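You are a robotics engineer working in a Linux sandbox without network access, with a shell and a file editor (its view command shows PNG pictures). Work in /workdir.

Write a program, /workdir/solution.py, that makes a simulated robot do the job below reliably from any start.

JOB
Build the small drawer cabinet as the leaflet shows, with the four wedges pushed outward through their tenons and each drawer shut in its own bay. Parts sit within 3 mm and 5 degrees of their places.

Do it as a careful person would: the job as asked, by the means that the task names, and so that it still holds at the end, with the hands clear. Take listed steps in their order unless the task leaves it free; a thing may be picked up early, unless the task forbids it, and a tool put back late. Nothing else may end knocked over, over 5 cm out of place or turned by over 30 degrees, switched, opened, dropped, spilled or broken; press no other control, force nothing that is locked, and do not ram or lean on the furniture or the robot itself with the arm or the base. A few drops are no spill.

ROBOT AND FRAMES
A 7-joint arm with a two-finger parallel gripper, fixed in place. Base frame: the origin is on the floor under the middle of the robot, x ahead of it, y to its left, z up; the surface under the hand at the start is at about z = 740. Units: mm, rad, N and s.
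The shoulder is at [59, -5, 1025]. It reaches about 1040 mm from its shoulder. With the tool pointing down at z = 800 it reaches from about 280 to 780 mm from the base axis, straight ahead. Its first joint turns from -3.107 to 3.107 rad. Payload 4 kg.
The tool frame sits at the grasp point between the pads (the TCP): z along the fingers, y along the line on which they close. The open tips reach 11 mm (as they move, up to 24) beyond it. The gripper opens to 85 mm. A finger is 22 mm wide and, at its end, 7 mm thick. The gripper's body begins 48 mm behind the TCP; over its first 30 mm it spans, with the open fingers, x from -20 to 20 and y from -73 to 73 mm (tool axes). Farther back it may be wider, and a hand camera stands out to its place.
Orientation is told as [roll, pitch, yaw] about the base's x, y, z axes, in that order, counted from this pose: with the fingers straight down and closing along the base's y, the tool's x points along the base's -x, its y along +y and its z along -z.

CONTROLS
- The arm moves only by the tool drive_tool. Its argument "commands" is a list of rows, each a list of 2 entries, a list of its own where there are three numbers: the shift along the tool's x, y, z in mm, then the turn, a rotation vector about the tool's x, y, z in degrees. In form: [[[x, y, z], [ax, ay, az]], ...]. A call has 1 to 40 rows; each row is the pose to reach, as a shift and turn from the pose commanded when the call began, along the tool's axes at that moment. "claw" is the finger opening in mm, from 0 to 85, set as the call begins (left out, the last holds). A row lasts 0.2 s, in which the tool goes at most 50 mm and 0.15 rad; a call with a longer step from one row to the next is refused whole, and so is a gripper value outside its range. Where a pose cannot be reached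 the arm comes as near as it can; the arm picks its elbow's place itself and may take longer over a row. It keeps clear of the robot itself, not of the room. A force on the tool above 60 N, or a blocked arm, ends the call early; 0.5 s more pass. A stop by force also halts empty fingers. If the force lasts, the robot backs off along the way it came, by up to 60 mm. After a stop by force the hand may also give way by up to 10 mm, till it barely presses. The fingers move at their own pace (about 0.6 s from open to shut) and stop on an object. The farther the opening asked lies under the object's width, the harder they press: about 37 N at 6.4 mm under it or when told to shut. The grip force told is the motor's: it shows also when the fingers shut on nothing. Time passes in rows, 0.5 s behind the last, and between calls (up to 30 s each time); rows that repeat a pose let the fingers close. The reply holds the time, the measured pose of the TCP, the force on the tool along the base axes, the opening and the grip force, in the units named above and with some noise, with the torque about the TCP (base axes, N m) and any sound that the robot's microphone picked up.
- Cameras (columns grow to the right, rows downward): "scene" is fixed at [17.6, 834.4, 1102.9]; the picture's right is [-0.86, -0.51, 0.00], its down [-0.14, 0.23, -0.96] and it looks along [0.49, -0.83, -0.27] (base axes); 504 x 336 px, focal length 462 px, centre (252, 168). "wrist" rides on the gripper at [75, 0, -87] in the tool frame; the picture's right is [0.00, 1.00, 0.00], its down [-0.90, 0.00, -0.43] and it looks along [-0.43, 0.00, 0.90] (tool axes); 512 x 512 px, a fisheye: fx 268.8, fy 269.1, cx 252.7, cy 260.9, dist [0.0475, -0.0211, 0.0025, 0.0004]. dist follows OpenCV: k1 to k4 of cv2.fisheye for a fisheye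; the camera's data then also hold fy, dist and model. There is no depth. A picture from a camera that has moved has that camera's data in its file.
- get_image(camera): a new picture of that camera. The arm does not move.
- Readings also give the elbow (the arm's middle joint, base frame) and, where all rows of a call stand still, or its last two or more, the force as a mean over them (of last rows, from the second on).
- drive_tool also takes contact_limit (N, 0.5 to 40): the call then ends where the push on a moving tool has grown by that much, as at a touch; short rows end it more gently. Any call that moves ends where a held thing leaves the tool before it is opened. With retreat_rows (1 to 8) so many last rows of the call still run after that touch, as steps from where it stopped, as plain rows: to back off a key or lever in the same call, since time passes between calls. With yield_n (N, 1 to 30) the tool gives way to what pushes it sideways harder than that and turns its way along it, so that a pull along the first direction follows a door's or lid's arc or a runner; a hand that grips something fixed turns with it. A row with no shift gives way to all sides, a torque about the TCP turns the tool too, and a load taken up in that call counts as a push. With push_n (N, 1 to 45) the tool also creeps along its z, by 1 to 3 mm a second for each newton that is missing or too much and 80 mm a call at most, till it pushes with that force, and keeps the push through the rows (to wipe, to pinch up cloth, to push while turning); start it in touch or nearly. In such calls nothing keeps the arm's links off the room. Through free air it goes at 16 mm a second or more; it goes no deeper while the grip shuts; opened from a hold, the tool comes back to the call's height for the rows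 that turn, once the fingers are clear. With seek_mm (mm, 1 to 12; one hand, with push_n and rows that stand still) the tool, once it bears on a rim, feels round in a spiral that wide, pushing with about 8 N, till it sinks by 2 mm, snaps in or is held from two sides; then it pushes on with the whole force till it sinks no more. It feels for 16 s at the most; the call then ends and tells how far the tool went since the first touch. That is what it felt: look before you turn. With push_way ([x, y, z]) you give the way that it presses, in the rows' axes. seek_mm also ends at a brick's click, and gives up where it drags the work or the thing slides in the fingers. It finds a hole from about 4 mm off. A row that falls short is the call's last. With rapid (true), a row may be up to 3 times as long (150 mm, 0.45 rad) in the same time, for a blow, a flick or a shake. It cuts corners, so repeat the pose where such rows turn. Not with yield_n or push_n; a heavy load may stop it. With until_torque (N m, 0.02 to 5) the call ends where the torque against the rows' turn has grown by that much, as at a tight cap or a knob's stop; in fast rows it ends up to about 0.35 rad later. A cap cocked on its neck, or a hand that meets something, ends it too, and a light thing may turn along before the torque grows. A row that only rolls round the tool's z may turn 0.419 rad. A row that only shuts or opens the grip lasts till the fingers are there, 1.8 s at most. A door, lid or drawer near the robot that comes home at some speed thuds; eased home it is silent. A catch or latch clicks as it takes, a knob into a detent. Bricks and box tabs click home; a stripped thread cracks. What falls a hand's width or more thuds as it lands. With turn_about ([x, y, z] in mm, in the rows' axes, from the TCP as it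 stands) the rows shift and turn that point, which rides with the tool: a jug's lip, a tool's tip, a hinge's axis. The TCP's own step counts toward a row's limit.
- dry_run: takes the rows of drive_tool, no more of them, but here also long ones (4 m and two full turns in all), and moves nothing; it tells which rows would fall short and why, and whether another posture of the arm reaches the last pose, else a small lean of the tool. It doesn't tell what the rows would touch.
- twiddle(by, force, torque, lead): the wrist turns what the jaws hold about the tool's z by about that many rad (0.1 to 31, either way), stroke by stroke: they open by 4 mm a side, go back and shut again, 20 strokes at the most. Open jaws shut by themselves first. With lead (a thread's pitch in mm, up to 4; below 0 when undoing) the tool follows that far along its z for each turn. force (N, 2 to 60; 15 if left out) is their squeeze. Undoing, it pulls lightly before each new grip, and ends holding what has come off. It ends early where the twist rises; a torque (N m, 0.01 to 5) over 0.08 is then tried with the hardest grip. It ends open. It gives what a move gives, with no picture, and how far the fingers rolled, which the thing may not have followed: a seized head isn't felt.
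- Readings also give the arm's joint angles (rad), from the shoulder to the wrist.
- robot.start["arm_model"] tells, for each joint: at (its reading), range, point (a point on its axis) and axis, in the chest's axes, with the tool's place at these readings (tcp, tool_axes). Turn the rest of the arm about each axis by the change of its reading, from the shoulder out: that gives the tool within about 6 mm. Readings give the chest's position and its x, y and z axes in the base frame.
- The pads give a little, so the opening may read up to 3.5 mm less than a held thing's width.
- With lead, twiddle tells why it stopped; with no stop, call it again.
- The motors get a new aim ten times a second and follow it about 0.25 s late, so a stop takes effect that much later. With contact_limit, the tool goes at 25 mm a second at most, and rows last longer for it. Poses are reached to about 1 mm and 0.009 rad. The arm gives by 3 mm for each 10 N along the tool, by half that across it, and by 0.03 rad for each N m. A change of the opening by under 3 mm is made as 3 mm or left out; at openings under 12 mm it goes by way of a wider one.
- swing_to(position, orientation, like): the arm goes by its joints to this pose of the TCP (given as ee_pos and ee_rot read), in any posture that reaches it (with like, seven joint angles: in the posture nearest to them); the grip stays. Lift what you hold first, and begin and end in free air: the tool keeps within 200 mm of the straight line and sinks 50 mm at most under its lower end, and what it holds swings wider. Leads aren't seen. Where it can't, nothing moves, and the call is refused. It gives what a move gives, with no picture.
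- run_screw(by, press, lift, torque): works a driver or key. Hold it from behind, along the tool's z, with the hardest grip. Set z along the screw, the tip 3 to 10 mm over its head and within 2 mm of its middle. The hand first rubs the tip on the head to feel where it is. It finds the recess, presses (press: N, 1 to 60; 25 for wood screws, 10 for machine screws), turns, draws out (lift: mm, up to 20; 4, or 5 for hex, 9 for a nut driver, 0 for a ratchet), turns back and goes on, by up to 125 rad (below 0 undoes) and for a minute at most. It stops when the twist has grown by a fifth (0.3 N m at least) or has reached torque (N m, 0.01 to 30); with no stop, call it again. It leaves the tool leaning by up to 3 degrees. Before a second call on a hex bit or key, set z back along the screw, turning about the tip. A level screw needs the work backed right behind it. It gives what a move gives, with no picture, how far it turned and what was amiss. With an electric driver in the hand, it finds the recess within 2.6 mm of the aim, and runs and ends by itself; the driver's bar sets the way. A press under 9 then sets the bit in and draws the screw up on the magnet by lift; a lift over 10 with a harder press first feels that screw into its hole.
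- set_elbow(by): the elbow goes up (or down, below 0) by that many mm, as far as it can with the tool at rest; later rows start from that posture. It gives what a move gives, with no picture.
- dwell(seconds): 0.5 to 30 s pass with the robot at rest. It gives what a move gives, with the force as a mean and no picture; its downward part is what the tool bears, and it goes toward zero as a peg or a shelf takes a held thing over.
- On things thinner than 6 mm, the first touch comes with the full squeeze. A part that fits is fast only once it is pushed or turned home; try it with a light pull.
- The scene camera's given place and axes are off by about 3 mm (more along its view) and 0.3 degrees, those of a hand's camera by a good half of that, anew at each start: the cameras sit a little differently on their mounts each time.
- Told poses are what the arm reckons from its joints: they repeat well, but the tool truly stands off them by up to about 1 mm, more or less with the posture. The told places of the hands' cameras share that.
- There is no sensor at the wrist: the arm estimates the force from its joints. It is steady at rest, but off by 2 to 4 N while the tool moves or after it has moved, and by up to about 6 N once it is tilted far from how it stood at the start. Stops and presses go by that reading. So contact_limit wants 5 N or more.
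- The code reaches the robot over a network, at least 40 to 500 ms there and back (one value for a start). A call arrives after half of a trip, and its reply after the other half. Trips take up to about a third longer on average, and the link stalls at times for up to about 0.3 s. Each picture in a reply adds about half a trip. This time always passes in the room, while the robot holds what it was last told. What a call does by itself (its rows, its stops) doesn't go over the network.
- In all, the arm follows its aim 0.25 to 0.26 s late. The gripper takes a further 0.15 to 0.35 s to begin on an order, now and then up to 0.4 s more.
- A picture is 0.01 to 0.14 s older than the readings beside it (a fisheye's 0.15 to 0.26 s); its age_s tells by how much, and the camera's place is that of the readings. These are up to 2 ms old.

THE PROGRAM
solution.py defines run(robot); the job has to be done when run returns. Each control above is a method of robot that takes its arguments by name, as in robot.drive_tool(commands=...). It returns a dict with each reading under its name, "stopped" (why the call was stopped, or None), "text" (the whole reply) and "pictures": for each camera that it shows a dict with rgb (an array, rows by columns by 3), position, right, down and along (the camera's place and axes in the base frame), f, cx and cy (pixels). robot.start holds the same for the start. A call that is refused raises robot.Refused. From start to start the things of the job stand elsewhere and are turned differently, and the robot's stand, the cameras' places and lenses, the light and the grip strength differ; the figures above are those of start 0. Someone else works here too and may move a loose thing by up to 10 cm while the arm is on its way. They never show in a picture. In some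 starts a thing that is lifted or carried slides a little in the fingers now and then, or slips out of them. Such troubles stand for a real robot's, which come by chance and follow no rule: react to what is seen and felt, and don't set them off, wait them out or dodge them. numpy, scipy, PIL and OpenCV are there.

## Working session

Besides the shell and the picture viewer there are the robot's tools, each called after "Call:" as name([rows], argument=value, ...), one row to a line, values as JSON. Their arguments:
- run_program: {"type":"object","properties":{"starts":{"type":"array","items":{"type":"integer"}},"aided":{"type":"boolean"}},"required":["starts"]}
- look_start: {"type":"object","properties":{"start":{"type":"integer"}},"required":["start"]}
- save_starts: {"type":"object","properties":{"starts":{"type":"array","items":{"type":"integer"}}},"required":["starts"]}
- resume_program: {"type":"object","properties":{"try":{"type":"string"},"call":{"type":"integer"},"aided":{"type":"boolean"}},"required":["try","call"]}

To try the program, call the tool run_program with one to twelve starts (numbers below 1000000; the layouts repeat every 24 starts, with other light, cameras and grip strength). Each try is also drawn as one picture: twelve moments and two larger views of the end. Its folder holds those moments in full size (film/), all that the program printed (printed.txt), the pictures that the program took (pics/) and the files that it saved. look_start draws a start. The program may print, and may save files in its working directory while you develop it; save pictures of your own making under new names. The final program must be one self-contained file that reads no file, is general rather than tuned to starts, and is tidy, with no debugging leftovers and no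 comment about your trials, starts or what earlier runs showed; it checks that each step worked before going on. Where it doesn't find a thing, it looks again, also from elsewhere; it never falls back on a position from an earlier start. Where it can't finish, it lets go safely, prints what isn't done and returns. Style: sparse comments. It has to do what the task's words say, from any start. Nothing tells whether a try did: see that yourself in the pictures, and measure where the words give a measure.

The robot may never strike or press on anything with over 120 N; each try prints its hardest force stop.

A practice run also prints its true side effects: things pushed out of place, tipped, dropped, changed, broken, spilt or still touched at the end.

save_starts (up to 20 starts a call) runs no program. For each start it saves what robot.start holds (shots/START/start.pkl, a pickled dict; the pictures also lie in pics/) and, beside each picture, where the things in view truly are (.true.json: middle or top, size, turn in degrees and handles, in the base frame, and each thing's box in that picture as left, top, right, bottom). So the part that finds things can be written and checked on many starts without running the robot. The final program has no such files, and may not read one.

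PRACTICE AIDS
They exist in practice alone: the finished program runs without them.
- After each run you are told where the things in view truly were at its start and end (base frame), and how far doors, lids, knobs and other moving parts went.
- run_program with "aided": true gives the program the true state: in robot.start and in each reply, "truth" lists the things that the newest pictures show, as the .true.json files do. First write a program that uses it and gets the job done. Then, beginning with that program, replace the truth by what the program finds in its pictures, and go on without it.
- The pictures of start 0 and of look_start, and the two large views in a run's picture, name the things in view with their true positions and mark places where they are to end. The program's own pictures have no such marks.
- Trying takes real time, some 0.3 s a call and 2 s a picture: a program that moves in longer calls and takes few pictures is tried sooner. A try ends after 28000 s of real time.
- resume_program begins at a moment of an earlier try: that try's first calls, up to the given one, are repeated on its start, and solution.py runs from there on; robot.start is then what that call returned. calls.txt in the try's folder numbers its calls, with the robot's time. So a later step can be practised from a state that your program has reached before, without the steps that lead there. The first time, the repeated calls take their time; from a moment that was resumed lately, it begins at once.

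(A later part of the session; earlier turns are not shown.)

```bash
cd /workdir && cat src/a_geom* src/b_see*
```

```text
"""Builds the small drawer cabinet: plinth, sides, back, dividers, shelves, top, wedges, drawers."""
import contextlib
import copy
import functools
import itertools
from collections import namedtuple

import cv2
import numpy as np
from scipy.ndimage import gaussian_filter1d
from scipy.spatial.transform import Rotation

TABLE = 740.0
X, Y, Z = np.eye(3)
DOWN = np.diag([1.0, -1.0, -1.0])
READ_ZERO = np.diag([-1.0, 1.0, -1.0])
UPPER_ARM, FOREARM = 420.8, 314.4


# ---------------------------------------------------------------- geometry

def spin(vector):
    return Rotation.from_rotvec(vector).as_matrix()


def frame(pos=(0, 0, 0), yaw=0.0, rot=None):
    T = np.eye(4)
    T[:3, :3] = spin(Z * np.radians(yaw)) if rot is None else rot
    T[:3, 3] = pos
    return T


def inv(T):
    return frame(-T[:3, :3].T @ T[:3, 3], rot=T[:3, :3].T)


def apply(T, points):
    return np.asarray(points, float) @ T[:3, :3].T + T[:3, 3]


def shifted(T, shift):
    return frame(T[:3, 3] + shift, rot=T[:3, :3])


def nudged(T, step, pivot=(0, 0, 0)):
    """T moved by a shift and a rotation vector along its own axes, about a point of its own."""
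    R = spin(step[3:6])
    return T @ frame(np.add(step[:3], pivot) - R @ pivot, rot=R)


def yaw_of(T):
    return np.degrees(np.arctan2(T[1, 0], T[0, 0]))


def level(T, ground):
    """T set level, at the height of another pose."""
    return frame((*T[:2, 3], ground[2, 3]), yaw_of(T))


def lean_of(T, up=Z):
    return np.degrees(np.arccos(np.clip(T[2, :3] @ up, -1, 1)))


def apart(A, B, point=(0, 0, 0)):
    turn = Rotation.from_matrix(A[:3, :3].T @ B[:3, :3]).magnitude()
    return np.linalg.norm(apply(A, point) - apply(B, point)), np.degrees(turn)


def unit(v):
    return v / (np.linalg.norm(v, axis=-1, keepdims=True) + 1e-12)


def wrap(a):
    return (a + np.pi) % (2 * np.pi) - np.pi


def grid(*axes):
    return np.stack(np.meshgrid(*axes, indexing='ij'), -1).reshape(-1, len(axes)).astype(float)


def span(lo, hi, step):
    return np.linspace(lo, hi, int(np.ceil((hi - lo) / step - 1e-6)) + 1)


def corners_of(box):
    return grid(*np.reshape(box, (3, 2)))


def moved_balls(T, balls):
    return np.c_[apply(T, balls[:, :3]), balls[:, 3]]


class Boxes:
    """Oriented boxes, each given as (frame, (x0, x1, y0, y1, z0, z1))."""

    def __init__(self, items):
        limits = np.array([b for _, b in items], float).reshape(-1, 3, 2)
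        frames = np.array([T for T, _ in items]).reshape(-1, 4, 4)
        self.axes = frames[:, :3, :3]
        self.half = (limits[:, :, 1] - limits[:, :, 0]) / 2
        self.mid = np.einsum('nij,nj->ni', self.axes, limits.mean(2)) + frames[:, :3, 3]

    def local(self, points, pick=slice(None)):
        return (points[None] - self.mid[pick, None]) @ self.axes[pick]

    def distance(self, points, pick=slice(None)):
        q = np.abs(self.local(points, pick)) - self.half[pick, None]
        return np.sqrt((np.maximum(q, 0) ** 2).sum(-1)) + np.minimum(q.max(-1), 0)

    def clearance(self, balls, enough=30.0):
        """The smallest gap to balls given as rows of x, y, z, radius."""
        best = enough
        for chunk in np.array_split(balls, max(1, len(balls) // 300)):
            mid = chunk[:, :3].mean(0)
            reach = (np.linalg.norm(chunk[:, :3] - mid, axis=1) + chunk[:, 3]).max()
            pick = self.distance(mid[None])[:, 0] < reach + best
            if pick.any():
                best = min(best, (self.distance(chunk[:, :3], pick) - chunk[:, 3]).min())
        return best

    def hide(self, eye, points, grow=-0.25):
        """Which points can't be seen from the eye."""
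        if not len(self.mid) or not len(points):
            return np.zeros(len(points), bool)
        origin = self.local(eye[None])
        way = self.local(points) - origin + 1e-9
        half = self.half[:, None] + grow
        a, b = (-half - origin) / way, (half - origin) / way
        enter, leave = np.minimum(a, b).max(-1), np.maximum(a, b).min(-1)
        return ((enter < leave) & (enter < 1) & (leave > 0)).any(0)


# ---------------------------------------------------------------- the gripper

def finger_joints(gap):
    """In the tool's y, z: the pivots and ends of one finger's links, and how far its tip reaches."""
    a = np.arcsin((gap / 2 - 5.5) / 57)
    pivot, crank = np.array([12.7, -77.5]), np.array([30.6, -84.0])
    knuckle = pivot + 57 * np.array([np.sin(a), np.cos(a)])
    outer = crank + 32.5 * np.array([np.cos(0.5 - a), np.sin(0.5 - a)])
    return pivot, knuckle, knuckle + (19.5, -5), outer, crank, knuckle[1] + 45


def tip_reach(gap):
    return finger_joints(gap)[-1]


def finger_links(gap):
    """Bars of one finger: two ends in y, z, half the thickness and half the width."""
    pivot, knuckle, heel, outer, crank, tip = finger_joints(gap)
    face = gap / 2
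    return [((face + 3.25, tip - 3.25), (face + 3.25, tip - 34), 3.25, 11),
            ((face + 9.5, tip - 10), (face + 9.5, tip - 42), 3.5, 7.5),
            (knuckle, pivot, 6.5, 19), (knuckle, heel, 6.5, 14), (heel, outer, 7, 14), (outer, crank, 8, 8)]


def gripper_boxes(tool, gap):
    boxes = [(tool, (-20, 20, -22, 22, -85, -50)), (tool, (-20, 20, -40, 40, -110, -74))]
    for (a, b, r, width), side in itertools.product(finger_links(min(gap, 85)), (-1, 1)):
        y, z = np.subtract(b, a) * (side, 1)
        bar = frame((0, side * a[0], a[1]), rot=spin(X * np.arctan2(z, y)))
        boxes.append((tool @ bar, (-width, width, -r, np.hypot(y, z) + r, -r, r)))
    return boxes


@functools.lru_cache(None)
def gripper_balls(gap):
    balls = []
    for a, b, r, width in finger_links(gap):
        steps = span(0, 1, 1.7 * r / np.linalg.norm(np.subtract(b, a)))
        for t, x in grid(steps, span(r - width, width - r, 1.9 * r)):
            y, z = np.add(a, t * np.subtract(b, a))
            balls += [(x, y, z, r), (x, -y, z, r)]
    balls += [(x, y, -62, 11) for x in (-8, 8) for y in (-12, 0, 12)]
    balls += [(0, y, -85, 20) for y in (-23, 0, 23)]
    balls += [(26 * np.cos(a), 26 * np.sin(a), -115, 14) for a in np.arange(10) * np.pi / 5]
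    balls += [(0, 0, -z, 42) for z in range(140, 330, 25)]
    balls += [(-45, y, -z, 12) for y in (-9, 9) for z in (94, 107, 120)]
    balls += [(x, y, z, 10) for x, z in ((74, -102), (87, -97), (80, -114), (93, -109)) for y in (-6, 6)]
    balls += [(55, 0, -120, 11)] + [(x, y, -150, 21) for x in (52, 80) for y in (-27, 0, 27)]
    return np.array(balls, float)


# ---------------------------------------------------------------- the parts

class Shape:
    """Solid boxes and sampled edges. A pale edge is brighter on its face's side."""

    def __init__(self, *boxes, step=4.0):
        self.boxes, self.step, self.samples = list(boxes), step, np.zeros((0, 13))
        self.limits = np.array(boxes, float).reshape(-1, 3, 2)
        self.lo, self.hi = self.limits[:, :, 0].min(0), self.limits[:, :, 1].max(0)
        self.middle, self.size = (self.lo + self.hi) / 2, np.linalg.norm(self.hi - self.lo)
        self.corners = np.vstack([corners_of(box) for box in boxes])

    def edge(self, a, b, normal, pale=False):
        """Seen from outside, the face lies to the left of the way from a to b."""
        a, b = np.array(a, float), np.array(b, float)
        length = np.linalg.norm(b - a)
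        count = max(4, round(length / self.step))
        along = unit(b - a)
        rest = np.r_[along, np.cross(along, normal), normal, pale]
        ends = min(1.5, length / 4) / length
        rows = [np.r_[a + t * (b - a), rest] for t in np.linspace(ends, 1 - ends, count)]
        self.samples = np.vstack([self.samples, rows])

    def face(self, points, normal, pale=False, hole=False, skip=()):
        points = np.array(points, float)
        following = np.roll(points, -1, 0)
        forward = (np.cross(points, following).sum(0) @ normal > 0) != hole
        for k, (a, b) in enumerate(zip(points, following)):
            if k not in skip:
                self.edge(*((a, b) if forward else (b, a)), normal, pale)

    def flat(self, x0, x1, y0, y1, z, **how):
        self.face([(x0, y0, z), (x1, y0, z), (x1, y1, z), (x0, y1, z)], Z, **how)

    def prism(self, profile, x0, x1, skip=()):
        """A profile in y, z, given anticlockwise, drawn out along x."""
        for x, normal in ((x0, -X), (x1, X)):
            self.face([(x, *p) for p in profile], normal, skip=skip)
        for k, (a, b) in enumerate(zip(profile, profile[1:] + profile[:1])):
            if k not in skip:
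                normal = unit(np.array([0.0, b[1] - a[1], a[0] - b[0]]))
                self.face([(x0, *a), (x1, *a), (x1, *b), (x0, *b)], normal)

    def block(self, x0, x1, y0, y1, z0, z1, skip=()):
        self.prism([(y0, z0), (y1, z0), (y1, z1), (y0, z1)], x0, x1, skip)

    @functools.lru_cache(None)
    def balls(self):
        balls = []
        for limits in self.limits:
            r = min(6.0, np.ptp(limits, axis=1).min() / 2)
            centres = grid(*[span(lo + r, hi - r, 16) for lo, hi in limits])
            balls.append(np.c_[centres, np.full(len(centres), r)])
        return np.vstack(balls)


def joined(pieces):
    """One shape from pieces given as (shape, frame), turned by right angles only."""
    s = Shape(*[np.sort(apply(T, np.reshape(box, (3, 2)).T), 0).T.ravel() for shape, T in pieces for box in shape.boxes])
    for shape, T in pieces:
        rows = shape.samples.copy()
        rows[:, :12] = (rows[:, :12].reshape(-1, 3) @ T[:3, :3].T).reshape(-1, 12)
        rows[:, :3] += T[:3, 3]
        s.samples = np.vstack([s.samples, rows])
    return s


def plinth_shape():
    s = Shape((-125, 125, -55, 55, 0, 24))
    s.flat(-125, 125, -55, 55, 24, pale=True)
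    for k in (-1, 1):
        s.flat(105 * k - 6.4, 105 * k + 6.4, -25.4, 25.4, 24, pale=True, hole=True)
        s.flat(34.5 * k - 4.9, 34.5 * k + 4.9, -38.9, 33.9, 24, pale=True, hole=True)
    return s


def side_shape(inward):
    """The origin lies between the shoulders; the grooved face looks along inward times x."""
    s = Shape((-6, 6, -45, 45, 0, 151.2), (-6, 6, -25, 25, -14, 0),
              (-6, 6, -33, -7, 151.2, 186), (-6, 6, 7, 33, 151.2, 186), step=5)
    half = [(25, -12), (25, 0), (45, 0), (45, 151.2), (33, 151.2), (33, 184), (7, 184), (7, 151.2)]
    s.prism(half + [(-y, z) for y, z in half[::-1]], -6, 6, skip=(5, 9, 15))
    for x, y in grid((-6, 6), (-20, 20)):
        s.face([(x, y - 5.4, 162.2), (x, y + 5.4, 162.2), (x, y + 5.4, 176), (x, y - 5.4, 176)], X * x / 6, hole=True)
    for y0, y1, z0, z1 in ((-45, 33.6, 41.6, 51.4), (-45, 33.6, 96.6, 106.4), (33.6, 40.4, 0, 151.2)):
        corners = [(6 * inward, y, z) for y, z in ((y0, z0), (y1, z0), (y1, z1), (y0, z1))]
        s.face(corners, X * inward, hole=True, skip=(1, 3) if z0 else (0, 2))
    return s


def back_shape():
    s = Shape((-103.5, 103.5, -3, 3, 0, 151), step=6)
    s.block(-103.5, 103.5, -3, 3, 0.7, 150.6)
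    return s


def divider_shape():
    s = Shape((-4.5, 4.5, -36, 36, 0, 49), step=3)
    s.block(-4.5, 4.5, -36, 36, 0.7, 48.3)
    return s


def shelf_shape():
    s = Shape((-103.5, 103.5, -39, 39, 0, 9), (-96, 96, -39, -33, 9, 23))
    for k in (-1, 1):
        corners = [(k * x, y, 9) for x, y in ((4.9, -33), (4.9, 33), (103.5, 33), (103.5, -39))]
        s.face(corners, Z, pale=True, skip=(1, 3))
        s.face([(k * x, y, 7.5) for x, y in ((7, 39), (100, 39), (100, 0))], Z, pale=True, skip=(1, 2))
    s.flat(-96, 96, -39, -33, 23)
    s.face([(-96, -39, 9), (96, -39, 9), (96, -39, 23), (-96, -39, 23)], -Y, skip=(0, 2))
    s.face([(-96, -33, 9), (96, -33, 9), (96, -33, 23), (-96, -33, 23)], Y, skip=(2,))
    s.edge((-103.5, -39, 0), (103.5, -39, 0), -Y)
    return s


def top_shape():
    s = Shape((-125, 125, -55, 55, 0, 12), (-33, 33, -6, 6, 12, 44), (-22, 22, -6, 6, 44, 58))
    s.flat(-125, 125, -55, 55, 12, pale=True)
    for x, y in grid((-105, 105), (-20, 20)):
        s.flat(x - 6.4, x + 6.4, y - 13.4, y + 13.4, 12, pale=True, hole=True)
    return s


def wedge_shape():
    """The tip points along y."""
    s = Shape((-5, 5, -24, -8, 0, 14), (-5, 5, -8, 8, 0, 11.7), (-5, 5, 8, 24, 0, 8.5), step=2.5)
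    s.face([(-5, 20, 9.6), (-5, -24, 16), (5, -24, 16), (5, 20, 9.6)], unit(np.array([0, 7, 48])), skip=(3,))
    s.face([(-5, -24, 0), (5, -24, 0), (5, -24, 16), (-5, -24, 16)], -Y, skip=(2,))
    s.face([(-5, 20, 0), (-5, -24, 0), (5, -24, 0), (5, 20, 0)], -Z, skip=(3,))
    s.edge((4, 24, 9), (-4, 24, 9), Z)
    s.edge((4, 24, 0.7), (-4, 24, 0.7), Y)
    for k in (-1, 1):
        s.face([(5 * k, y, z) for y, z in ((-24, 0), (20, 0), (20, 9.6), (-24, 16))], X * k, skip=(1, 2))
    return s


def drawer_shape():
    s = Shape((-29, -25, -39, 38, 0, 40), (25, 29, -39, 38, 0, 40), (-29, 29, -39, -33, 0, 40),
              (-28, 28, 35, 39, 0, 39), (-29, 29, -39, 38, 0, 4), (-6, 6, -55, -39, 11, 23), step=3)
    s.face([(-29, 35, 40), (-29, -39, 40), (29, -39, 40), (29, 35, 40)], Z, skip=(3,))
    s.flat(-25, 25, -33, 35, 40, hole=True)
    s.face([(-29, -39, 0), (29, -39, 0), (29, 38, 0), (-29, 38, 0)], -Z)
    s.edge((27, 39, 38.6), (-27, 39, 38.6), Z)
    for k in (-1, 1):
        s.face([(29 * k, y, z) for y, z in ((-39, 0), (37, 0), (37, 40), (-39, 40))], X * k, skip=(2,))
    s.face([(x, -39, z) for x, z in ((-29, 0), (29, 0), (29, 40), (-29, 40))], -Y, skip=(2,))
    return s


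def stand_shape(length, width):
    s = Shape((-length / 2, length / 2, -width / 2, width / 2, 0, 24), step=6)
    s.flat(-length / 2, length / 2, -width / 2, width / 2, 24)
    return s


def foot_shape(x):
    """The short edge under one end of the back."""
    s = Shape(*SHAPES['back'].boxes, step=0.6)
    s.edge((x, -2, 0), (x, 2, 0), X * np.sign(x))
    return s


def pads_shape():
    """The pads of the open fingers, in the tool's frame."""
    s = Shape((-10, 10, 45, 48, -25, 8), (-10, 10, -48, -45, -25, 8), step=1)
    for k in (-1, 1):
        s.face([(11, k * y, z) for y, z in ((43.95, 8.05), (49.1, 8.05), (49.1, -25.9), (43.95, -25.9))], X)
        s.face([(x, k * 42.6, z) for x, z in ((10, 11.6), (-11, 11.45), (-11, -23))], -k * Y, skip=(2,))
    return s


DRAWERS = ('blue drawer', 'red drawer', 'yellow drawer')
SHAPES = {'plinth': plinth_shape(), 'left side': side_shape(1), 'right side': side_shape(-1), 'back': back_shape(),
          'divider': divider_shape(), 'shelf': shelf_shape(), 'top': top_shape(), 'wedge': wedge_shape(),
          'rack': stand_shape(280, 104), 'holder': stand_shape(140, 40), **dict.fromkeys(DRAWERS, drawer_shape())}
STANDS = [('rack', frame()), ('holder', frame((295, 73, 0)))]
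RACKED = [('left side', frame((-117, 0, 24))), ('right side', frame((-67, 0, 24))), ('back', frame((295, 73, 6))),
          *[('divider', frame((x, 0, 10))) for x in (-15, 29, 73, 117)]]
SHAPES['kit'] = joined([(SHAPES[kind], T) for kind, T in STANDS + RACKED])
FEET = [foot_shape(x) for x in (-103.5, 103.5)]
EDGE_ON = ('back', 'divider')


def rests(kind, *rolls):
    """The poses in which a part can rest on the plane z = 0, with its middle over the origin."""
    poses = [frame(rot=spin(np.radians(roll) * unit(axis))) for axis, roll in rolls]
    points = [apply(T, SHAPES[kind].corners) for T in poses]
    return [shifted(T, -np.r_[(p.min(0) + p.max(0))[:2] / 2, p[:, 2].min()]) for T, p in zip(poses, points)]


UPRIGHT, ON_SIDE = (Z, 0), [(Y, 90), (Y, -90)]
RESTS = {kind: rests(kind, *rolls) for kinds, rolls in (
    (('plinth', 'shelf', 'top'), [UPRIGHT]), (('left side', 'right side'), ON_SIDE), (('back',), []),
    (('divider',), [UPRIGHT, (Y, 90), (X, 90)]), (('wedge',), [UPRIGHT, *ON_SIDE, (X, 188.3)]),
    (DRAWERS, [UPRIGHT, *ON_SIDE, (X, -90), (X, 180)])) for kind in kinds}


# ---------------------------------------------------------------- pictures

HAND_EYE = frame((75, 0, -86.9), rot=spin(-Y * np.arctan2(0.43, 0.9)) @ spin(Z * np.pi / 2))


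def camera_pose(picture):
    axes = np.array([picture[k] for k in ('right', 'down', 'along')], float).T
    return frame(picture['position'], rot=Rotation.from_matrix(axes).as_matrix())


class View:
    """A picture of the hand camera. mount corrects the camera's told place."""

    def __init__(self, picture, hand_eye, gap, mount):
        self.lens = picture['f'], picture['fy'], picture['cx'] - 0.5, picture['cy'] - 0.5, np.asarray(picture['dist'])
        self.told = camera_pose(picture)
        self.tool, self.gap, self.mount = self.told @ inv(hand_eye), gap, mount
        self.rgb = np.asarray(picture['rgb'], np.float32)
        r, g, b = cv2.split(cv2.GaussianBlur(self.rgb, (0, 0), 0.6))
        self.tones = cv2.merge([(r + g + b) / 3, r - g, (r + g) / 2 - b])
        r, g, b = (np.log(cv2.GaussianBlur(c, (0, 0), 0.6) + 4) for c in (r, g, b))
        self.hues = cv2.merge([g, r - g, g - b])
        self.disc = np.zeros(self.rgb.shape[:2], np.uint8)
        cv2.circle(self.disc, (round(self.lens[2]), round(self.lens[3])), 289, 1, -1)
        self.disc[:6], self.disc[-6:], self.disc[:, :6], self.disc[:, -6:] = 0, 0, 0, 0
        hand = np.array([apply(T, corners_of(box)) for T, box in gripper_boxes(self.tool, gap)])
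        self.open = self.disc & cv2.erode(self.paint(np.ones_like(self.disc), hand), np.ones((7, 7), np.uint8))

    @property
    def camera(self):
        return self.told @ self.mount

    @property
    def eye(self):
        return self.camera[:3, 3]

    def project(self, points):
        fx, fy, cx, cy, k = self.lens
        c = apply(inv(self.camera), points)
        r = np.hypot(c[..., 0], c[..., 1]) + 1e-9
        t = np.minimum(np.arctan2(r, c[..., 2]), 1.5)
        t2 = t * t
        scale = t * (1 + t2 * (k[0] + t2 * (k[1] + t2 * (k[2] + t2 * k[3])))) / r
        return np.stack([cx + fx * scale * c[..., 0], cy + fy * scale * c[..., 1]], -1)

    def paint(self, mask, solids):
        """Clears the mask where the solids show, each given by eight corners."""
        solids = solids[(apply(inv(self.camera), solids)[..., 2] > 0).any(1)]
        for uv in self.project((solids[:, :, None] + solids[:, None]).reshape(-1, 64, 3) / 2):
            cv2.fillConvexPoly(mask, cv2.convexHull(uv.round().astype(np.int32)), 0)
        return mask

    def of_hand(self):
        """The same picture with the gripper not masked out, for what is held in front of it."""
        view = copy.copy(self)
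        view.open = self.disc
        return view

    def beside(self, boxes):
        """The pixels that show none of the boxes."""
        solids = []
        for T, box in boxes:
            cuts = [span(lo - 1.5, hi + 1.5, 80) for lo, hi in np.reshape(box, (3, 2))]
            solids += [apply(T, grid(*piece)) for piece in itertools.product(*[zip(c, c[1:]) for c in cuts])]
        return self.paint(self.open.copy(), np.reshape(solids, (-1, 8, 3)))

    def sample(self, image, uv, smooth=True):
        flat = np.asarray(uv, np.float32).reshape(-1, 2)
        padded = np.vstack([flat, np.zeros((-len(flat) % 512, 2), np.float32)]).reshape(-1, 512, 2)
        out = cv2.remap(image, padded, None, cv2.INTER_LINEAR if smooth else cv2.INTER_NEAREST)
        return out.reshape(-1, *image.shape[2:])[:len(flat)].reshape(*uv.shape[:-1], *image.shape[2:])

    def sees(self, points, solids):
        seen = self.sample(self.open, self.project(points), False) > 0
        seen[seen] = ~solids.hide(self.eye, points[seen])
        return seen


class Edges:
    """The edge strength across each visible edge sample of a shape, within reach pixels."""
    STEP = 0.5

    def __init__(self, view, shape, T, others, reach):
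        self.view, s = view, shape.samples
        points = apply(T, s[:, :3])
        along, out, normal = (s[:, k:k + 3] @ T[:3, :3].T for k in (3, 6, 9))
        facing = (unit(view.eye - points) * normal).sum(1) > 0.06
        solids = Boxes([(T, b) for b in shape.boxes] + others)
        self.index = np.flatnonzero(facing)
        if len(self.index):
            self.index = self.index[view.sees(points[facing] + 0.1 * normal[facing], solids)]
        self.count = len(self.index)
        if not self.count:
            return
        self.points, along, out = points[self.index], along[self.index], out[self.index]
        self.uv = view.project(self.points)
        lens = np.stack([view.project(self.points + 0.1 * e) - self.uv for e in np.eye(3)], -1) * 10
        tangent = unit(np.einsum('nij,nj->ni', lens, along))
        across = tangent[:, ::-1] * (1, -1)
        across *= np.sign(np.einsum('ni,nij,nj->n', across, lens, out))[:, None]
        self.across, self.pull = across, np.einsum('ni,nij->nj', across, lens)
        self.offsets = np.arange(-reach, reach + 0.01, self.STEP)
        wide = np.arange(-reach - 0.5, reach + 0.51, self.STEP)
        uv = self.uv[:, None] + wide[:, None] * across[:, None]
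        tones = sum(view.sample(view.tones, uv + k * tangent[:, None]) for k in (-1.3, 0, 1.3)) / 3
        fall = tones[:, :-2] - tones[:, 2:]
        pale = s[self.index, 12:13] > 0
        strength = np.where(pale, fall[..., 0] + 0.5 * fall[..., 2],
                            np.sqrt((fall ** 2) @ (1.0, 2.0, 1.5)))
        self.strength = np.maximum(strength, 0) * view.sample(view.open, uv[:, 1:-1], False)
        self.level = 1.5 + 0.04 * tones[:, 1:-1, 0]

    def peaks(self):
        """For each offset: how much it counts as an edge, and the exact offset of that edge."""
        g = self.strength
        left, right = np.roll(g, 1, 1), np.roll(g, -1, 1)
        peak = (g >= left) & (g > right)
        peak[:, [0, -1]] = False
        exact = self.offsets + self.STEP * np.clip((right - left) / (2 * (2 * g - left - right) + 1e-6), -1, 1)
        nearby = cv2.dilate(g.astype(np.float32), np.ones((1, 11), np.uint8))
        return peak * g ** 2 / (g ** 2 + self.level ** 2) * g / (nearby + 1e-6), exact

    def match(self, width):
        """The offset to the likeliest edge of each sample, and its weight."""
        worth, exact = self.peaks()
        worth = worth * np.exp(-0.5 * (exact / width) ** 2)
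        best, rows = worth.argmax(1), np.arange(self.count)
        return exact[rows, best], worth[rows, best]

    def jacobian(self, T, pivot):
        arm = self.points - apply(T, pivot)
        return np.hstack([self.pull @ T[:3, :3], np.cross(arm, self.pull) @ T[:3, :3]])


def spread(x=0.0, y=0.0, z=0.0, rx=0.0, ry=0.0, rz=0.0):
    """How far a pose may be off along and about its own axes, in mm and degrees."""
    return np.r_[x, y, z, np.radians([rx, ry, rz])]


def sliding(T, reach, rise, turn):
    """The spread of a thing that slides and turns on a level surface, whichever way up it lies."""
    return spread(*np.abs(np.array([(reach, reach, rise), (0, 0, turn)]) @ np.abs(T[:3, :3])).round(2).ravel())


def edges_in(views, shape, T, others, reach):
    return [e for e in (Edges(v, shape, T, others, reach) for v in views) if e.count]


def search(views, shape, T, limits, others, pivot):
    """The best poses on a grid over the three loosest ways to move."""
    size = np.r_[1, 1, 1, np.full(3, shape.size / 2)]
    loose = np.argsort(-limits * size)[:3]
    found = edges_in(views, shape, T, others, 2)
    if not found:
        return []
    J = np.vstack([e.jacobian(T, pivot) for e in found])[:, loose]
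    pixels = np.percentile(np.abs(J), 90, axis=0) * limits[loose]
    steps = grid(*[np.linspace(-1, 1, 2 * int(np.clip(np.ceil(p / 1.5), 1, 9)) + 1) for p in pixels])
    steps *= limits[loose]
    reach = int(np.clip(pixels.sum(), 4, 40))
    worth = np.vstack([e.peaks()[0] for e in edges_in(views, shape, T, others, reach)]).astype(np.float32)
    blur = max(2.0, pixels.max() / 5)
    worth = np.minimum(cv2.GaussianBlur(worth, (0, 1), blur) * blur * 2.5, 1)
    rows = np.arange(0, len(J), max(1, len(J) // 250))
    at = np.clip(np.rint((steps @ J[rows].T + reach) / Edges.STEP).astype(int), 0, worth.shape[1] - 1)
    score, poses = worth[rows, at].mean(1), []
    for _ in range(2):
        best = steps[score.argmax()]
        step = np.zeros(6)
        step[loose] = best
        poses.append(nudged(T, step, pivot))
        score[np.sqrt((((steps - best) @ J[rows].T) ** 2).mean(1)) < 3] = -1
    return poses


class Fit:
    """A shape's pose, refined until its edges lie on those in the pictures."""

    def __init__(self, views, shape, T, limits, others=(), pivot=None, coarse=True):
        self.views, self.shape, self.others, self.limits = views, shape, list(others), limits
        self.pivot = shape.middle if pivot is None else np.array(pivot, float)
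        self.prior = T
        starts = [T] + (search(views, shape, T, limits, self.others, self.pivot) if coarse else [])
        self.score, self.count, self.T, self.doubt = max((self.refine(s) for s in starts), key=lambda r: r[0])

    def refine(self, T):
        free = self.limits > 0
        stiff = 4 / self.limits[free] ** 2
        for width in (2.5, 1.8, 1.2, 0.9, 0.7):
            found = edges_in(self.views, self.shape, T, self.others, 6 if width > 1.5 else 4)
            if sum(e.count for e in found) < 8:
                return 0.0, 0, T, self.limits
            J = np.vstack([e.jacobian(T, self.pivot) for e in found])[:, free]
            offset, worth = np.hstack([e.match(width) for e in found])
            back = inv(T) @ self.prior
            home = np.r_[apply(back, self.pivot) - self.pivot, Rotation.from_matrix(back[:3, :3]).as_rotvec()]
            normal = J.T @ (J * worth[:, None]) + np.diag(stiff)
            step = np.zeros(6)
            step[free] = np.linalg.solve(normal, J.T @ (offset * worth) + stiff * home[free])
            T = nudged(T, step, self.pivot)
        doubt = np.zeros(6)
        doubt[free] = np.sqrt(np.diag(np.linalg.inv(normal)))
        return worth.mean(), len(worth), T, doubt
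```

```bash
cd /workdir && cat src/c_find* src/d_arm*
```

```text
# ---------------------------------------------------------------- finding things

def table_hue(views):
    """The commonest colour where the table should be."""
    points = grid(span(-900, 900, 15), span(-900, 900, 15), [TABLE])
    points = points[np.abs(np.hypot(points[:, 0], points[:, 1]) - 680) < 220]
    hues = []
    for view in views:
        uv = view.project(points[np.linalg.norm(points - view.eye, axis=1) < 650])
        hues += list(view.sample(view.hues, uv)[view.sample(view.open, uv, False) > 0])
    hues = np.array(hues)
    tried = hues[::len(hues) // 150]
    alike = np.exp(-0.5 * (((tried[:, None] - hues) / (0.15, 0.03, 0.03)) ** 2).sum(-1))
    weight = alike[alike.sum(1).argmax()]
    return weight @ hues / weight.sum()


def likeness(colour, hues):
    """From -1 to 1, for hues taken against the table's: brightness, red over green, green over blue."""
    light, red, yellow = np.moveaxis(hues, -1, 0)
    tests = {'pale': [(yellow - 0.075) / 0.03, (light + yellow - 0.15) / 0.2, (0.21 - red) / 0.04],
             'brown': [(red - 0.14) / 0.04, (0.45 - red) / 0.08, (0.45 - yellow) / 0.1],
             'walnut': [(red - 0.28) / 0.04, (yellow - 0.2) / 0.08, (0.15 - light) / 0.1],
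             'dark': [(red - 0.09) / 0.05, (0.5 - red) / 0.08, (0.25 - yellow) / 0.05, (0.3 - light) / 0.1],
             'blue': [(-red - 0.04) / 0.05, (-yellow - 0.15) / 0.08],
             'red': [(red - 0.37) / 0.06, (0.35 - yellow) / 0.1],
             'yellow': [(yellow - 0.38) / 0.08],
             'brass': [(yellow - 0.25) / 0.15],
             'green': [(0.02 - red) / 0.08, (yellow - 0.1) / 0.05],
             'table': [(0.06 - np.abs(red)) / 0.02, (0.2 - np.abs(yellow)) / 0.02, (0.35 - light - yellow) / 0.1]}
    return np.clip(np.min(tests[colour], 0), -1, 1)


# colour, the outline's height, length and width, and the turns in which that outline looks the same
OUTLINES = {'kit': ('brown', 24, 280, 104, (0, 180)), 'plinth': ('pale', 24, 250, 110, (0, 180)),
            'top': ('pale', 12, 250, 110, (0,)), 'shelf': ('pale', 9, 207, 76, (0, 180)),
            'wedge': ('dark', 9, 12, 48, (0, 180)), 'divider': ('walnut', 25, 20, 72, (0,)),
            **dict.fromkeys(('left side', 'right side', 'back'), ('pale', 100, 20, 90, (0, 180))),
            **{name: (name.split()[0], 25, 62, 82, (0, 90, 180, 270)) for name in DRAWERS}}

# what shows a part's front: its colour, where it lies and which way it looks
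MARKS = {'plinth': ('green', grid(span(-110, 110, 20), [-55], [11]), -Y),
         'shelf': ('brown', grid(span(-80, 80, 20), [-36], [23]), Z),
         **dict.fromkeys(DRAWERS, ('brass', grid((-2, 2), (-51, -48), [23.5]), Z))}


class Finder:
    """Looks for things by their colours and outlines, and proves them by their edges."""

    def __init__(self, views):
        self.table, self.depth_doubt = table_hue(views), 4.0

    def colour_at(self, views, colour, points, known):
        """The likeness at the points, mostly from the nearest view; 0 where none shows them."""
        total, weights = np.zeros(len(points)), np.full(len(points), 1e-4)
        for view in views:
            distance = np.linalg.norm(points - view.eye, axis=1)
            near = np.flatnonzero(distance < 760)
            if len(near):
                uv = view.project(points[near])
                weight = (400 / distance[near]) ** 6 * view.sample(view.beside(known), uv, False)
                total[near] += weight * likeness(colour, view.sample(view.hues, uv) - self.table)
                weights[near] += weight
        return total / weights

    def outlines(self, views, outline, area, known, count):
        colour, height, length, width = outline[:4]
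        T, (x0, x1, y0, y1) = area
        cell = float(np.clip(min(length, width) / 20, 2, 5))
        xs, ys = np.arange(x0, x1, cell), np.arange(y0, y1, cell)
        image = self.colour_at(views, colour, apply(T, grid(xs, ys, [height])), known)
        image = np.maximum(image, 0).reshape(len(xs), len(ys)).astype(np.float32)
        reach = int(np.hypot(length, width) / 2 / cell) + 5
        offsets = grid(*[np.arange(-reach, reach + 1) * cell] * 2, [0])
        yaws, scores = np.arange(0, 180, 10 if length < 100 else 5), []
        for yaw in yaws:
            outside = (np.abs(apply(frame(yaw=-yaw), offsets)[:, :2]) - (length / 2, width / 2)).max(1)
            inner, ring = outside < -1, (outside > 2) & (outside < 10)
            kernel = (inner / inner.sum() - ring / ring.sum()).reshape(2 * reach + 1, -1)
            scores.append(cv2.filter2D(image, -1, kernel.astype(np.float32), borderType=cv2.BORDER_CONSTANT))
        best, turn, found = np.max(scores, 0), np.argmax(scores, 0), []
        for _ in range(count):
            i, j = np.unravel_index(best.argmax(), best.shape)
            if best[i, j] > 0.25:
                found.append((best[i, j], T @ frame((xs[i], ys[j], 0), yaws[turn[i, j]])))
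            cv2.circle(best, (int(j), int(i)), int(0.75 * min(max(length, width), 100) / cell), -1, -1)
        return found

    def shows(self, views, colour, points, solids, normal=None):
        """From -1 to 1: whether the visible ones among the points have a colour."""
        votes = []
        for view in views:
            seen = points[view.sees(points, solids) & (normal is None or unit(view.eye - points) @ normal > 0.18)]
            if len(seen):
                votes += list(likeness(colour, view.sample(view.hues, view.project(seen)) - self.table))
        return np.sum(votes) / (len(votes) + 2)

    def marked(self, views, kind, T, known):
        """From -1 to 1: how well the mark on the part's front agrees with this pose."""
        if kind not in MARKS:
            return 0.0
        colour, points, normal = MARKS[kind]
        solids = Boxes([(T, box) for box in SHAPES[kind].boxes] + known)
        return self.shows(views, colour, apply(T, points), solids, T[:3, :3] @ normal)

    def best_views(self, views, points, known):
        solids, middle = Boxes(known), points.mean(0)
        worth = [view.sees(points, solids).mean() ** 2 / np.linalg.norm(view.eye - middle) for view in views]
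        return [views[k] for k in np.argsort(worth)[::-1][:3] if worth[k] >= 0.45 * max(worth)]

    def prove(self, views, kind, T, known, reach=12.0):
        """The best fit near a pose, in any of the turns that its outline leaves open."""
        shape = SHAPES[kind]
        best = self.best_views(views, apply(T, grid(*np.linspace(shape.lo, shape.hi, 4).T[:2], [OUTLINES[kind][1]])), known)
        limits = spread(reach, reach, self.depth_doubt, 0, 0, 14 if OUTLINES[kind][2] < 100 else 5)
        fits = [Fit(best, shape, T @ frame(yaw=turn), limits, known) for turn in OUTLINES[kind][4]]
        merits = [fit.score + 0.15 * self.marked(views, kind, fit.T, known) for fit in fits]
        fit = fits[np.argmax(merits)]
        fit.lead = np.diff(sorted(merits + [0]))[-1]
        return fit

    def find(self, views, kind, area, known, tries=3):
        """The proven fits of an upright thing in an area, the likeliest first."""
        fits = [(worth, self.prove(views, kind, T, known))
                for worth, T in self.outlines(views, OUTLINES[kind], area, known, tries)]
        note('find', kind, [(round(float(w), 2), round(float(f.score), 2), f.count) for w, f in fits])  # dbg
        plain, sharp = {'kit': (0, 0.33), 'plinth': (0.5, 0.5), 'top': (0.5, 0.55)}.get(kind, (0.6, 0.42))
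        fits = [(worth + fit.score, fit) for worth, fit in fits
                if worth > plain - 0.15 and fit.score > sharp + 1.5 * max(0, plain - worth)]
        return [fit for _, fit in sorted(fits, key=lambda pair: -pair[0])]

    def resting_poses(self, views, kind, surfaces, known):
        """Where the colour of a part shows in the outline of one of its rests."""
        poses = []
        for surface, rest in itertools.product(surfaces, RESTS[kind]):
            length, width, height = np.ptp(apply(rest, SHAPES[kind].corners), axis=0)
            above = [(T, box) for T, box in known if apply(T, corners_of(box))[:, 2].max() > surface[0][2, 3] + 3]
            turns = range(0, 360, 90 if 0.6 < length / width < 1.7 else 180)
            for _, T in self.outlines(views, (OUTLINES[kind][0], 0.7 * height, length, width), surface, above, 2):
                poses += [T @ frame(yaw=turn) @ rest for turn in turns]
        return poses

    def rate(self, fit, kind, ground):
        """Gives a fit its merit: by its edges, its colour and, with the ground given, by how it rests on that."""
        balls, solids = moved_balls(fit.T, fit.shape.balls()), Boxes(fit.others)
        fit.colour = self.shows(fit.views, OUTLINES[kind][0], balls[:, :3], solids)
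        fit.merit = (fit.score * fit.count / (fit.count + 15) + 0.25 * fit.colour
                     + 0.1 * self.marked(fit.views, kind, fit.T, fit.others))
        fit.ground = ground
        if ground:
            fit.merit -= 0.03 * max(0, abs(ground.clearance(balls) - 1) - 3)
        return fit

    def tumble(self, fit, kind, tries):
        """A clearly better fit in which the part leans, if there is one."""
        size, random, best = fit.shape.size, np.random.default_rng(0), fit
        limits = spread(*[3 + size / 16] * 3, *[min(16, 1500 / size)] * 3)
        for k in range(tries):
            step = random.normal(size=6) * limits * random.choice([0.25, 0.6, 1])
            other = Fit(fit.views, fit.shape, nudged(best.T, step, fit.pivot), limits, fit.others, coarse=k % 2)
            best = max(best, self.rate(other, kind, fit.ground), key=lambda f: f.merit)
        return best if best.merit > fit.merit + 0.07 else fit

    def locate(self, views, kind, surfaces, known, ground, slots, tries):
        """Fits of a part that may lie anyhow on the surfaces or stand in one of the slots, the best first."""
        fits, shape = [], SHAPES[kind]
        for poses, reach, under in ((slots, 4, None), (self.resting_poses(views, kind, surfaces, known), 12, ground)):
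            for T in poses:
                limits = sliding(T, reach, 0, min(14, 120 * reach / shape.size))
                best = self.best_views(views, apply(T, shape.balls()[:, :3]), known)
                fits.append(self.rate(Fit(best, shape, T, limits, known), kind, under))
        fits.sort(key=lambda fit: -fit.merit)
        note('locate', kind, len(fits), [(round(float(f.merit), 2), round(float(f.score), 2), round(float(f.colour), 1), round(lean_of(f.T)), round(f.T[2, 3] - TABLE)) for f in fits[:5]])  # dbg
        fits[:3] = [self.tumble(fit, kind, tries) for fit in fits[:3]]
        return sorted(fits, key=lambda fit: -fit.merit)

    def leaflet(self, views, room, known):
        """Boxes for the board that leans at the back, slice by slice from where the bare table ends."""
        xs, ys, boxes = span(320, 840, 40), span(110, 450, 5), []
        bare = self.colour_at(views, 'table', apply(room, grid(xs, ys, [0])), known).reshape(len(xs), -1)
        for x, row in zip(xs, bare):
            covered = (np.convolve(row < -0.3, np.ones(14), 'valid') > 9) & (row[:-13] < -0.3)
            if covered.any() or np.mean(row > 0.3) < 0.5:
                y = ys[covered.argmax()] if covered.any() else max(160, ys[row > 0.3].max(initial=0))
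                boxes.append((room @ frame((x, y, 0), rot=spin(-X * np.pi / 6)), (-35, 35, 0, 170, 0, 310)))
        return boxes


# ---------------------------------------------------------------- the arm

class Trouble(Exception):
    """A step didn't work out."""


class Failure(Exception):
    """The job can't go on."""


def tool_pose(x, y, z, heading, tilt):
    """The fingers close along a level line, and lean by tilt towards the heading of the camera's side."""
    c, s, ct, st = np.cos(heading), np.sin(heading), np.cos(tilt), np.sin(tilt)
    return np.array([[c * ct, s, c * st, x], [s * ct, -c, s * st, y], [st, 0, -ct, z], [0, 0, 0, 1]])


def tool_state(T):
    heading = np.arctan2(T[0, 1], -T[1, 1])
    return np.r_[T[:3, 3], heading, np.arctan2(T[0, 2] * np.cos(heading) + T[1, 2] * np.sin(heading), -T[2, 2])]


def line(A, B, step=35.0):
    """Poses from just after A up to B."""
    turn = Rotation.from_matrix(A[:3, :3].T @ B[:3, :3]).as_rotvec()
    count = int(max(1, np.ceil(apart(A, B)[0] / step), np.ceil(np.linalg.norm(turn) / 0.13)))
    return [frame(A[:3, 3] + t * (B - A)[:3, 3], rot=A[:3, :3] @ spin(turn * t))
            for t in np.arange(1, count + 1) / count]


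class Chain:
    """The joints. They follow a path as the arm does, by the least joint motion."""

    def __init__(self, start):
        model = start['arm_model']
        chest = frame(start['chest position'], rot=np.array(start['chest axes']).T)
        self.at, self.range = np.array(model['at']), np.array(model['range'])
        self.points, self.axes = apply(chest, model['point']), unit(np.array(model['axis']) @ chest[:3, :3].T)
        self.tool = chest @ frame(model['tcp'], rot=Rotation.from_matrix(np.array(model['tool_axes']).T).as_matrix())
        self.shoulder = np.r_[self.points[0, :2], self.points[1, 2]]
        self.hand = np.linalg.norm(self.points[5] - self.tool[:3, 3])
        self.range += np.outer([0.05, 0.05, 0.05, 0.03, 0.08, 0.04, 0], (1, -1))
        self.range[3, 0] = 0.22

    def forward(self, q):
        R, t, points, axes = np.eye(3), np.zeros(3), [], []
        for point, axis, turn in zip(self.points, self.axes, spin(self.axes * (q - self.at)[:, None])):
            points.append(R @ point + t)
            axes.append(R @ axis)
            R = R @ turn
            t = points[-1] - R @ point
        return frame(t, rot=R) @ self.tool, np.array(points), np.array(axes)

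    def follow(self, q, T):
        """The joints and their places at a nearby pose, or None where one comes to its end."""
        before = q
        for _ in range(6):
            now, points, axes = self.forward(q)
            error = np.r_[(T - now)[:3, 3] / 1000, Rotation.from_matrix(T[:3, :3] @ now[:3, :3].T).as_rotvec()]
            if np.abs(error).max() < 0.002:
                fine = (q >= self.range[:, 0]).all() and (q <= self.range[:, 1]).all()
                return (q, points) if fine and np.abs(q - before).max() < 0.7 else None
            J = np.hstack([np.cross(axes, now[:3, 3] - points) / 1000, axes]).T
            step = J.T @ np.linalg.solve(J @ J.T + 1e-6 * np.eye(6), error)
            if not self.range[6, 0] < q[6] + step[6] < self.range[6, 1]:
                J[:, 6] = 0
                step = J.T @ np.linalg.solve(J @ J.T + 1e-6 * np.eye(6), error)
            q = q + step
        return None

    def slack(self, T):
        """By how many mm the wrist lies within the arm's reach."""
        wrist = T[:3, 3] - self.hand * T[:3, 2] - self.shoulder
        d = np.linalg.norm(wrist)
        if not 250 < d < 728:
            return min(d - 250, 728 - d)
        bend = np.arccos((d * d + FOREARM ** 2 - UPPER_ARM ** 2) / (2 * d * FOREARM))
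        forearm = np.cos(bend) * wrist / d - np.sin(bend) * unit(Z - wrist * wrist[2] / d ** 2)
        return min(d - 250, 728 - d, 200 * (1.97 - np.arccos(np.clip(forearm @ T[:3, 2], -1, 1))))

    def sag(self, q):
        """How far the elbow lies under its highest place, for the same wrist."""
        points = self.forward(q)[1]
        axis = unit(points[5] - self.shoulder)
        out = points[3] - self.shoulder - axis * (axis @ (points[3] - self.shoulder))
        return np.linalg.norm(out) * np.sqrt(1 - axis[2] ** 2) - out[2]

    def polar(self, point):
        x, y = point[:2] - self.shoulder[:2]
        return np.hypot(x, y), np.arctan2(y, x)

    def place(self, radius, azimuth):
        return self.shoulder[0] + radius * np.cos(azimuth), self.shoulder[1] + radius * np.sin(azimuth)


class Planner:
    """Finds a way for a body (balls in the tool's frame) among solids."""

    def __init__(self, chain, solids, body, step, hazard=None):
        self.chain, self.solids, self.body, self.step, self.hazard = chain, solids, body, step, hazard
        self.random = np.random.default_rng(0)

    def clearance(self, T, enough=30.0):
        return self.solids.clearance(np.c_[apply(T, self.body[:, :3]), self.body[:, 3]], enough)

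    def posture(self, q, poses):
        """The joints after the poses, or None where the arm can't follow or its links come too near."""
        for T in poses:
            found = self.chain.follow(q, T)
            if found is None:
                return None
            q, points = found
            links = np.vstack([np.linspace(points[2], points[3], 3), np.linspace(points[3], points[5], 6)[1:]])
            if self.solids.clearance(np.c_[links, np.full(len(links), 58.0)]) < 5:
                return None
        return q

    def sketch(self, a, b):
        """A random way between two states in radius, azimuth, height, heading and tilt."""
        pick, chance = self.random.uniform, lambda p: self.random.random() < p
        b = b.copy()
        if chance(0.35):
            b[3] -= 2 * np.pi * np.sign(b[3] - a[3] + 1e-9)
        low = min(a[2], b[2])
        height = low + (max(1150, a[2], b[2]) - low) * pick() ** 2
        rise, sink, out, back = a.copy(), b.copy(), a.copy(), b.copy()
        for near, via in ((rise, out), (sink, back)):
            if chance(0.5):
                via[0] = pick(340, 640)
            if chance(0.25):
                via[1] += pick(-0.4, 0.4)
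            if chance(0.3):
                via[4] *= pick(-0.2, 0.6)
            if height < via[2] and chance(0.35):
                near[:2], via[2] = via[:2], height
            else:
                via[2] = max(via[2], height)
                near[2] += (via[2] - near[2]) * self.random.choice([0, 1, pick()])
        if chance(0.5):
            out[3], back[3] = a[3] + np.sort(pick(0, 1, 2)) * (b[3] - a[3])
        return np.array([a, rise, out, back, sink, b])

    def lengths(self, way):
        d = np.diff(way, axis=0)
        shift = np.sqrt(d[:, 0] ** 2 + (d[:, 1] * np.maximum(way[1:, 0], way[:-1, 0])) ** 2 + d[:, 2] ** 2)
        return np.ceil(np.maximum(shift / self.step, np.hypot(d[:, 3], d[:, 4]) / 0.13) - 1e-6).astype(int)

    def effort(self, way):
        if self.hazard is None:
            return self.lengths(way).sum()
        radius, azimuth, height = np.linspace(way[:-1], way[1:], 5).T[:3]
        return self.lengths(way) @ (1 + self.hazard(np.stack([*self.chain.place(radius, azimuth), height], -1)).mean(1))

    def route(self, q, A, B, then=(), easy=False):
        """Poses from A to B, from where the arm can go on through the poses then. Without q, joints don't count."""
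        a, b = (np.r_[self.chain.polar(s), s[2:]] for s in (tool_state(A), tool_state(B)))
        b[3] = a[3] + wrap(b[3] - a[3])
        ways = sorted([np.array([a, b])] + [self.sketch(a, b) for _ in range(600)], key=self.effort)
        ends = [(T[:3, 3], T[:3, :3], self.clearance(T) - 1) for T in (A, B)]
        after = [T for P, Q in zip([B, *then], then) for T in line(P, Q)]
        for margin, twists in ((22, (1.5, 1.5)), (10, (1.5, 2.2)), (5, (2.2, 3.0)))[:1 if easy else 3]:
            misses, skip = {}, {}
            for k, way in enumerate(ways):
                turn = round(way[-1, 3], 2)
                if k < skip.get(turn, 0):
                    continue
                states = [s for p, r, n in zip(way, way[1:], self.lengths(way)) for s in np.linspace(p, r, n + 1)[1:]]
                poses = [tool_pose(*self.chain.place(*s[:2]), *s[2:]) for s in states[:-1]]
                if self.blocked(poses, ends, margin):
                    continue
                poses = [T for P, Q in zip([A] + poses, poses + [B]) for T in line(P, Q, 48)]
                if q is None:
                    return poses
                last = self.posture(q, poses + after)
                if last is not None and (np.abs(last[[2, 4]]) < np.maximum(twists, np.abs(q[[2, 4]]))).all():
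                    return poses
                misses[turn] = misses.get(turn, 0) + 1
                skip[turn] = k + 4 * misses[turn]
        return None

    def blocked(self, poses, ends, margin):
        for k in self.random.permutation(len(poses)):
            T = poses[k]
            need = min(margin, *(gap + 0.12 * np.linalg.norm(T[:3, 3] - p) + 5 * np.abs(T[:3, :3] - R).max()
                                 for p, R, gap in ends))
            if self.chain.slack(T) < 0 or self.clearance(T, margin) < need:
                return True
        return False


class Arm:
    """The robot's controls, and the pose that it was last told to take (aim)."""

    def __init__(self, robot):
        self.robot, self.chain, self.mount = robot, Chain(robot.start), np.eye(4)
        self.read(robot.start)
        self.aim = self.tool
        hand_eye = inv(self.tool) @ camera_pose(robot.start['pictures']['wrist'])
        self.hand_eye = HAND_EYE if np.less(apart(hand_eye, HAND_EYE), (2.5, 0.6)).all() else hand_eye

    def read(self, reply):
        self.tool = frame(reply['ee_pos'], rot=Rotation.from_euler('xyz', reply['ee_rot']).as_matrix() @ READ_ZERO)
        self.gap, self.q = reply['finger_gap'], np.array(reply['joint angles'])
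        self.force, self.reply = np.array(reply['force']), reply

    def drive(self, poses, **options):
        """Goes through the poses and tells whether it got to the last."""
        for first in range(0, len(poses), 40):
            start = self.aim
            rows = [inv(start) @ T for T in poses[first:first + 40]]
            commands = [[T[:3, 3].tolist(), Rotation.from_matrix(T[:3, :3]).as_rotvec(degrees=True).tolist()]
                        for T in rows]
            self.read(self.robot.drive_tool(commands=commands, **options))
            last = start @ rows[-1]
            self.aim = frame(last[:3, 3], rot=Rotation.from_matrix(last[:3, :3]).as_matrix())
            shift, turn = apart(self.aim, self.tool)
            if self.reply['stopped'] or shift > 7 or turn > 4:
                note('stop', self.reply['stopped'], 'off %.1f %.1f' % (shift, turn), self.force, self.q)  # dbg
                self.aim = self.halt([start] + poses[first:first + 40])
                return False
        return True

    def halt(self, poses):
        """The aim after a stop: on the poses' line, as far along as the tool got."""
        way = [T for A, B in zip(poses, poses[1:]) for T in line(A, B, 0.3 if apart(A, self.tool)[0] < 12 else 50)]
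        nearest = min(way, key=lambda T: np.linalg.norm((T - self.tool)[:3, 3]))
        return nearest if np.less(apart(nearest, self.tool), (2.5, 1.5)).all() else self.tool

    def settle(self):
        """In free air: draws the remembered aim towards the measured pose."""
        step = inv(self.aim) @ self.tool
        self.aim = nudged(self.aim, 0.25 * np.r_[step[:3, 3], Rotation.from_matrix(step[:3, :3]).as_rotvec()])

    def glide(self, poses, **options):
        """Like drive, but it sets off and comes to rest gently."""
        def between(A, B, share):
            turn = Rotation.from_matrix(A[:3, :3].T @ B[:3, :3]).as_rotvec()
            return frame(A[:3, 3] + share * (B - A)[:3, 3], rot=A[:3, :3] @ spin(turn * share))
        poses = [between(self.aim, poses[0], 0.35)] + poses
        return self.drive(poses[:-1] + [between(*poses[-2:], 0.7)] + poses[-1:] * 2, **options)

    def move(self, T, step=30.0, **options):
        return self.glide(line(self.aim, T, step), **options)

    def claw(self, opening):
        self.drive([self.aim], claw=float(opening))

    def raise_elbow(self):
        sag = self.chain.sag(self.q)
        if sag > 15:
            before = self.q  # dbg
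            self.read(self.robot.set_elbow(by=float(sag + 5)))
            note('elbow', round(sag), round(self.chain.sag(self.q)), before, self.q, pose(inv(self.aim) @ self.tool))  # dbg
            if apart(self.aim, self.tool)[0] > 2.5:
                self.aim = self.tool

    def swing(self, T):
        """Goes to a high pose with the elbow up."""
        azimuth = self.chain.polar(T[:3, 3])[1]
        like = [azimuth, 0.35, 0, 1.4, 0, 1.4, wrap(tool_state(T)[3] - azimuth)]
        angles = Rotation.from_matrix(T[:3, :3] @ READ_ZERO).as_euler('xyz')
        self.read(self.robot.swing_to(position=T[:3, 3].tolist(), orientation=angles.tolist(),
                                      like=list(map(float, like))))
        self.aim = T if apart(T, self.tool)[0] < 4 else self.tool

    def calibrate(self, view):
        """Corrects the camera's told place by where the open fingers show. Tells whether they do."""
        view, limits = view.of_hand(), spread(6, 6, 6, 0.3, 0.3, 0.3)
        fit = Fit([view], pads_shape(), view.tool, limits, (), self.hand_eye[:3, 3])
        fit = Fit([view], pads_shape(), fit.T, limits, (), self.hand_eye[:3, 3], False)
        if fit.score > 0.7:
            self.mount[:] = inv(view.told) @ view.tool @ inv(fit.T) @ view.told
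        note('calibrated', round(fit.score, 2), pose(self.mount))  # dbg
        return fit.score > 0.7

    def look(self):
        view = View(self.robot.get_image(camera='wrist')['pictures']['wrist'], self.hand_eye, self.gap, self.mount)
        self.tool = view.tool
        return view
```

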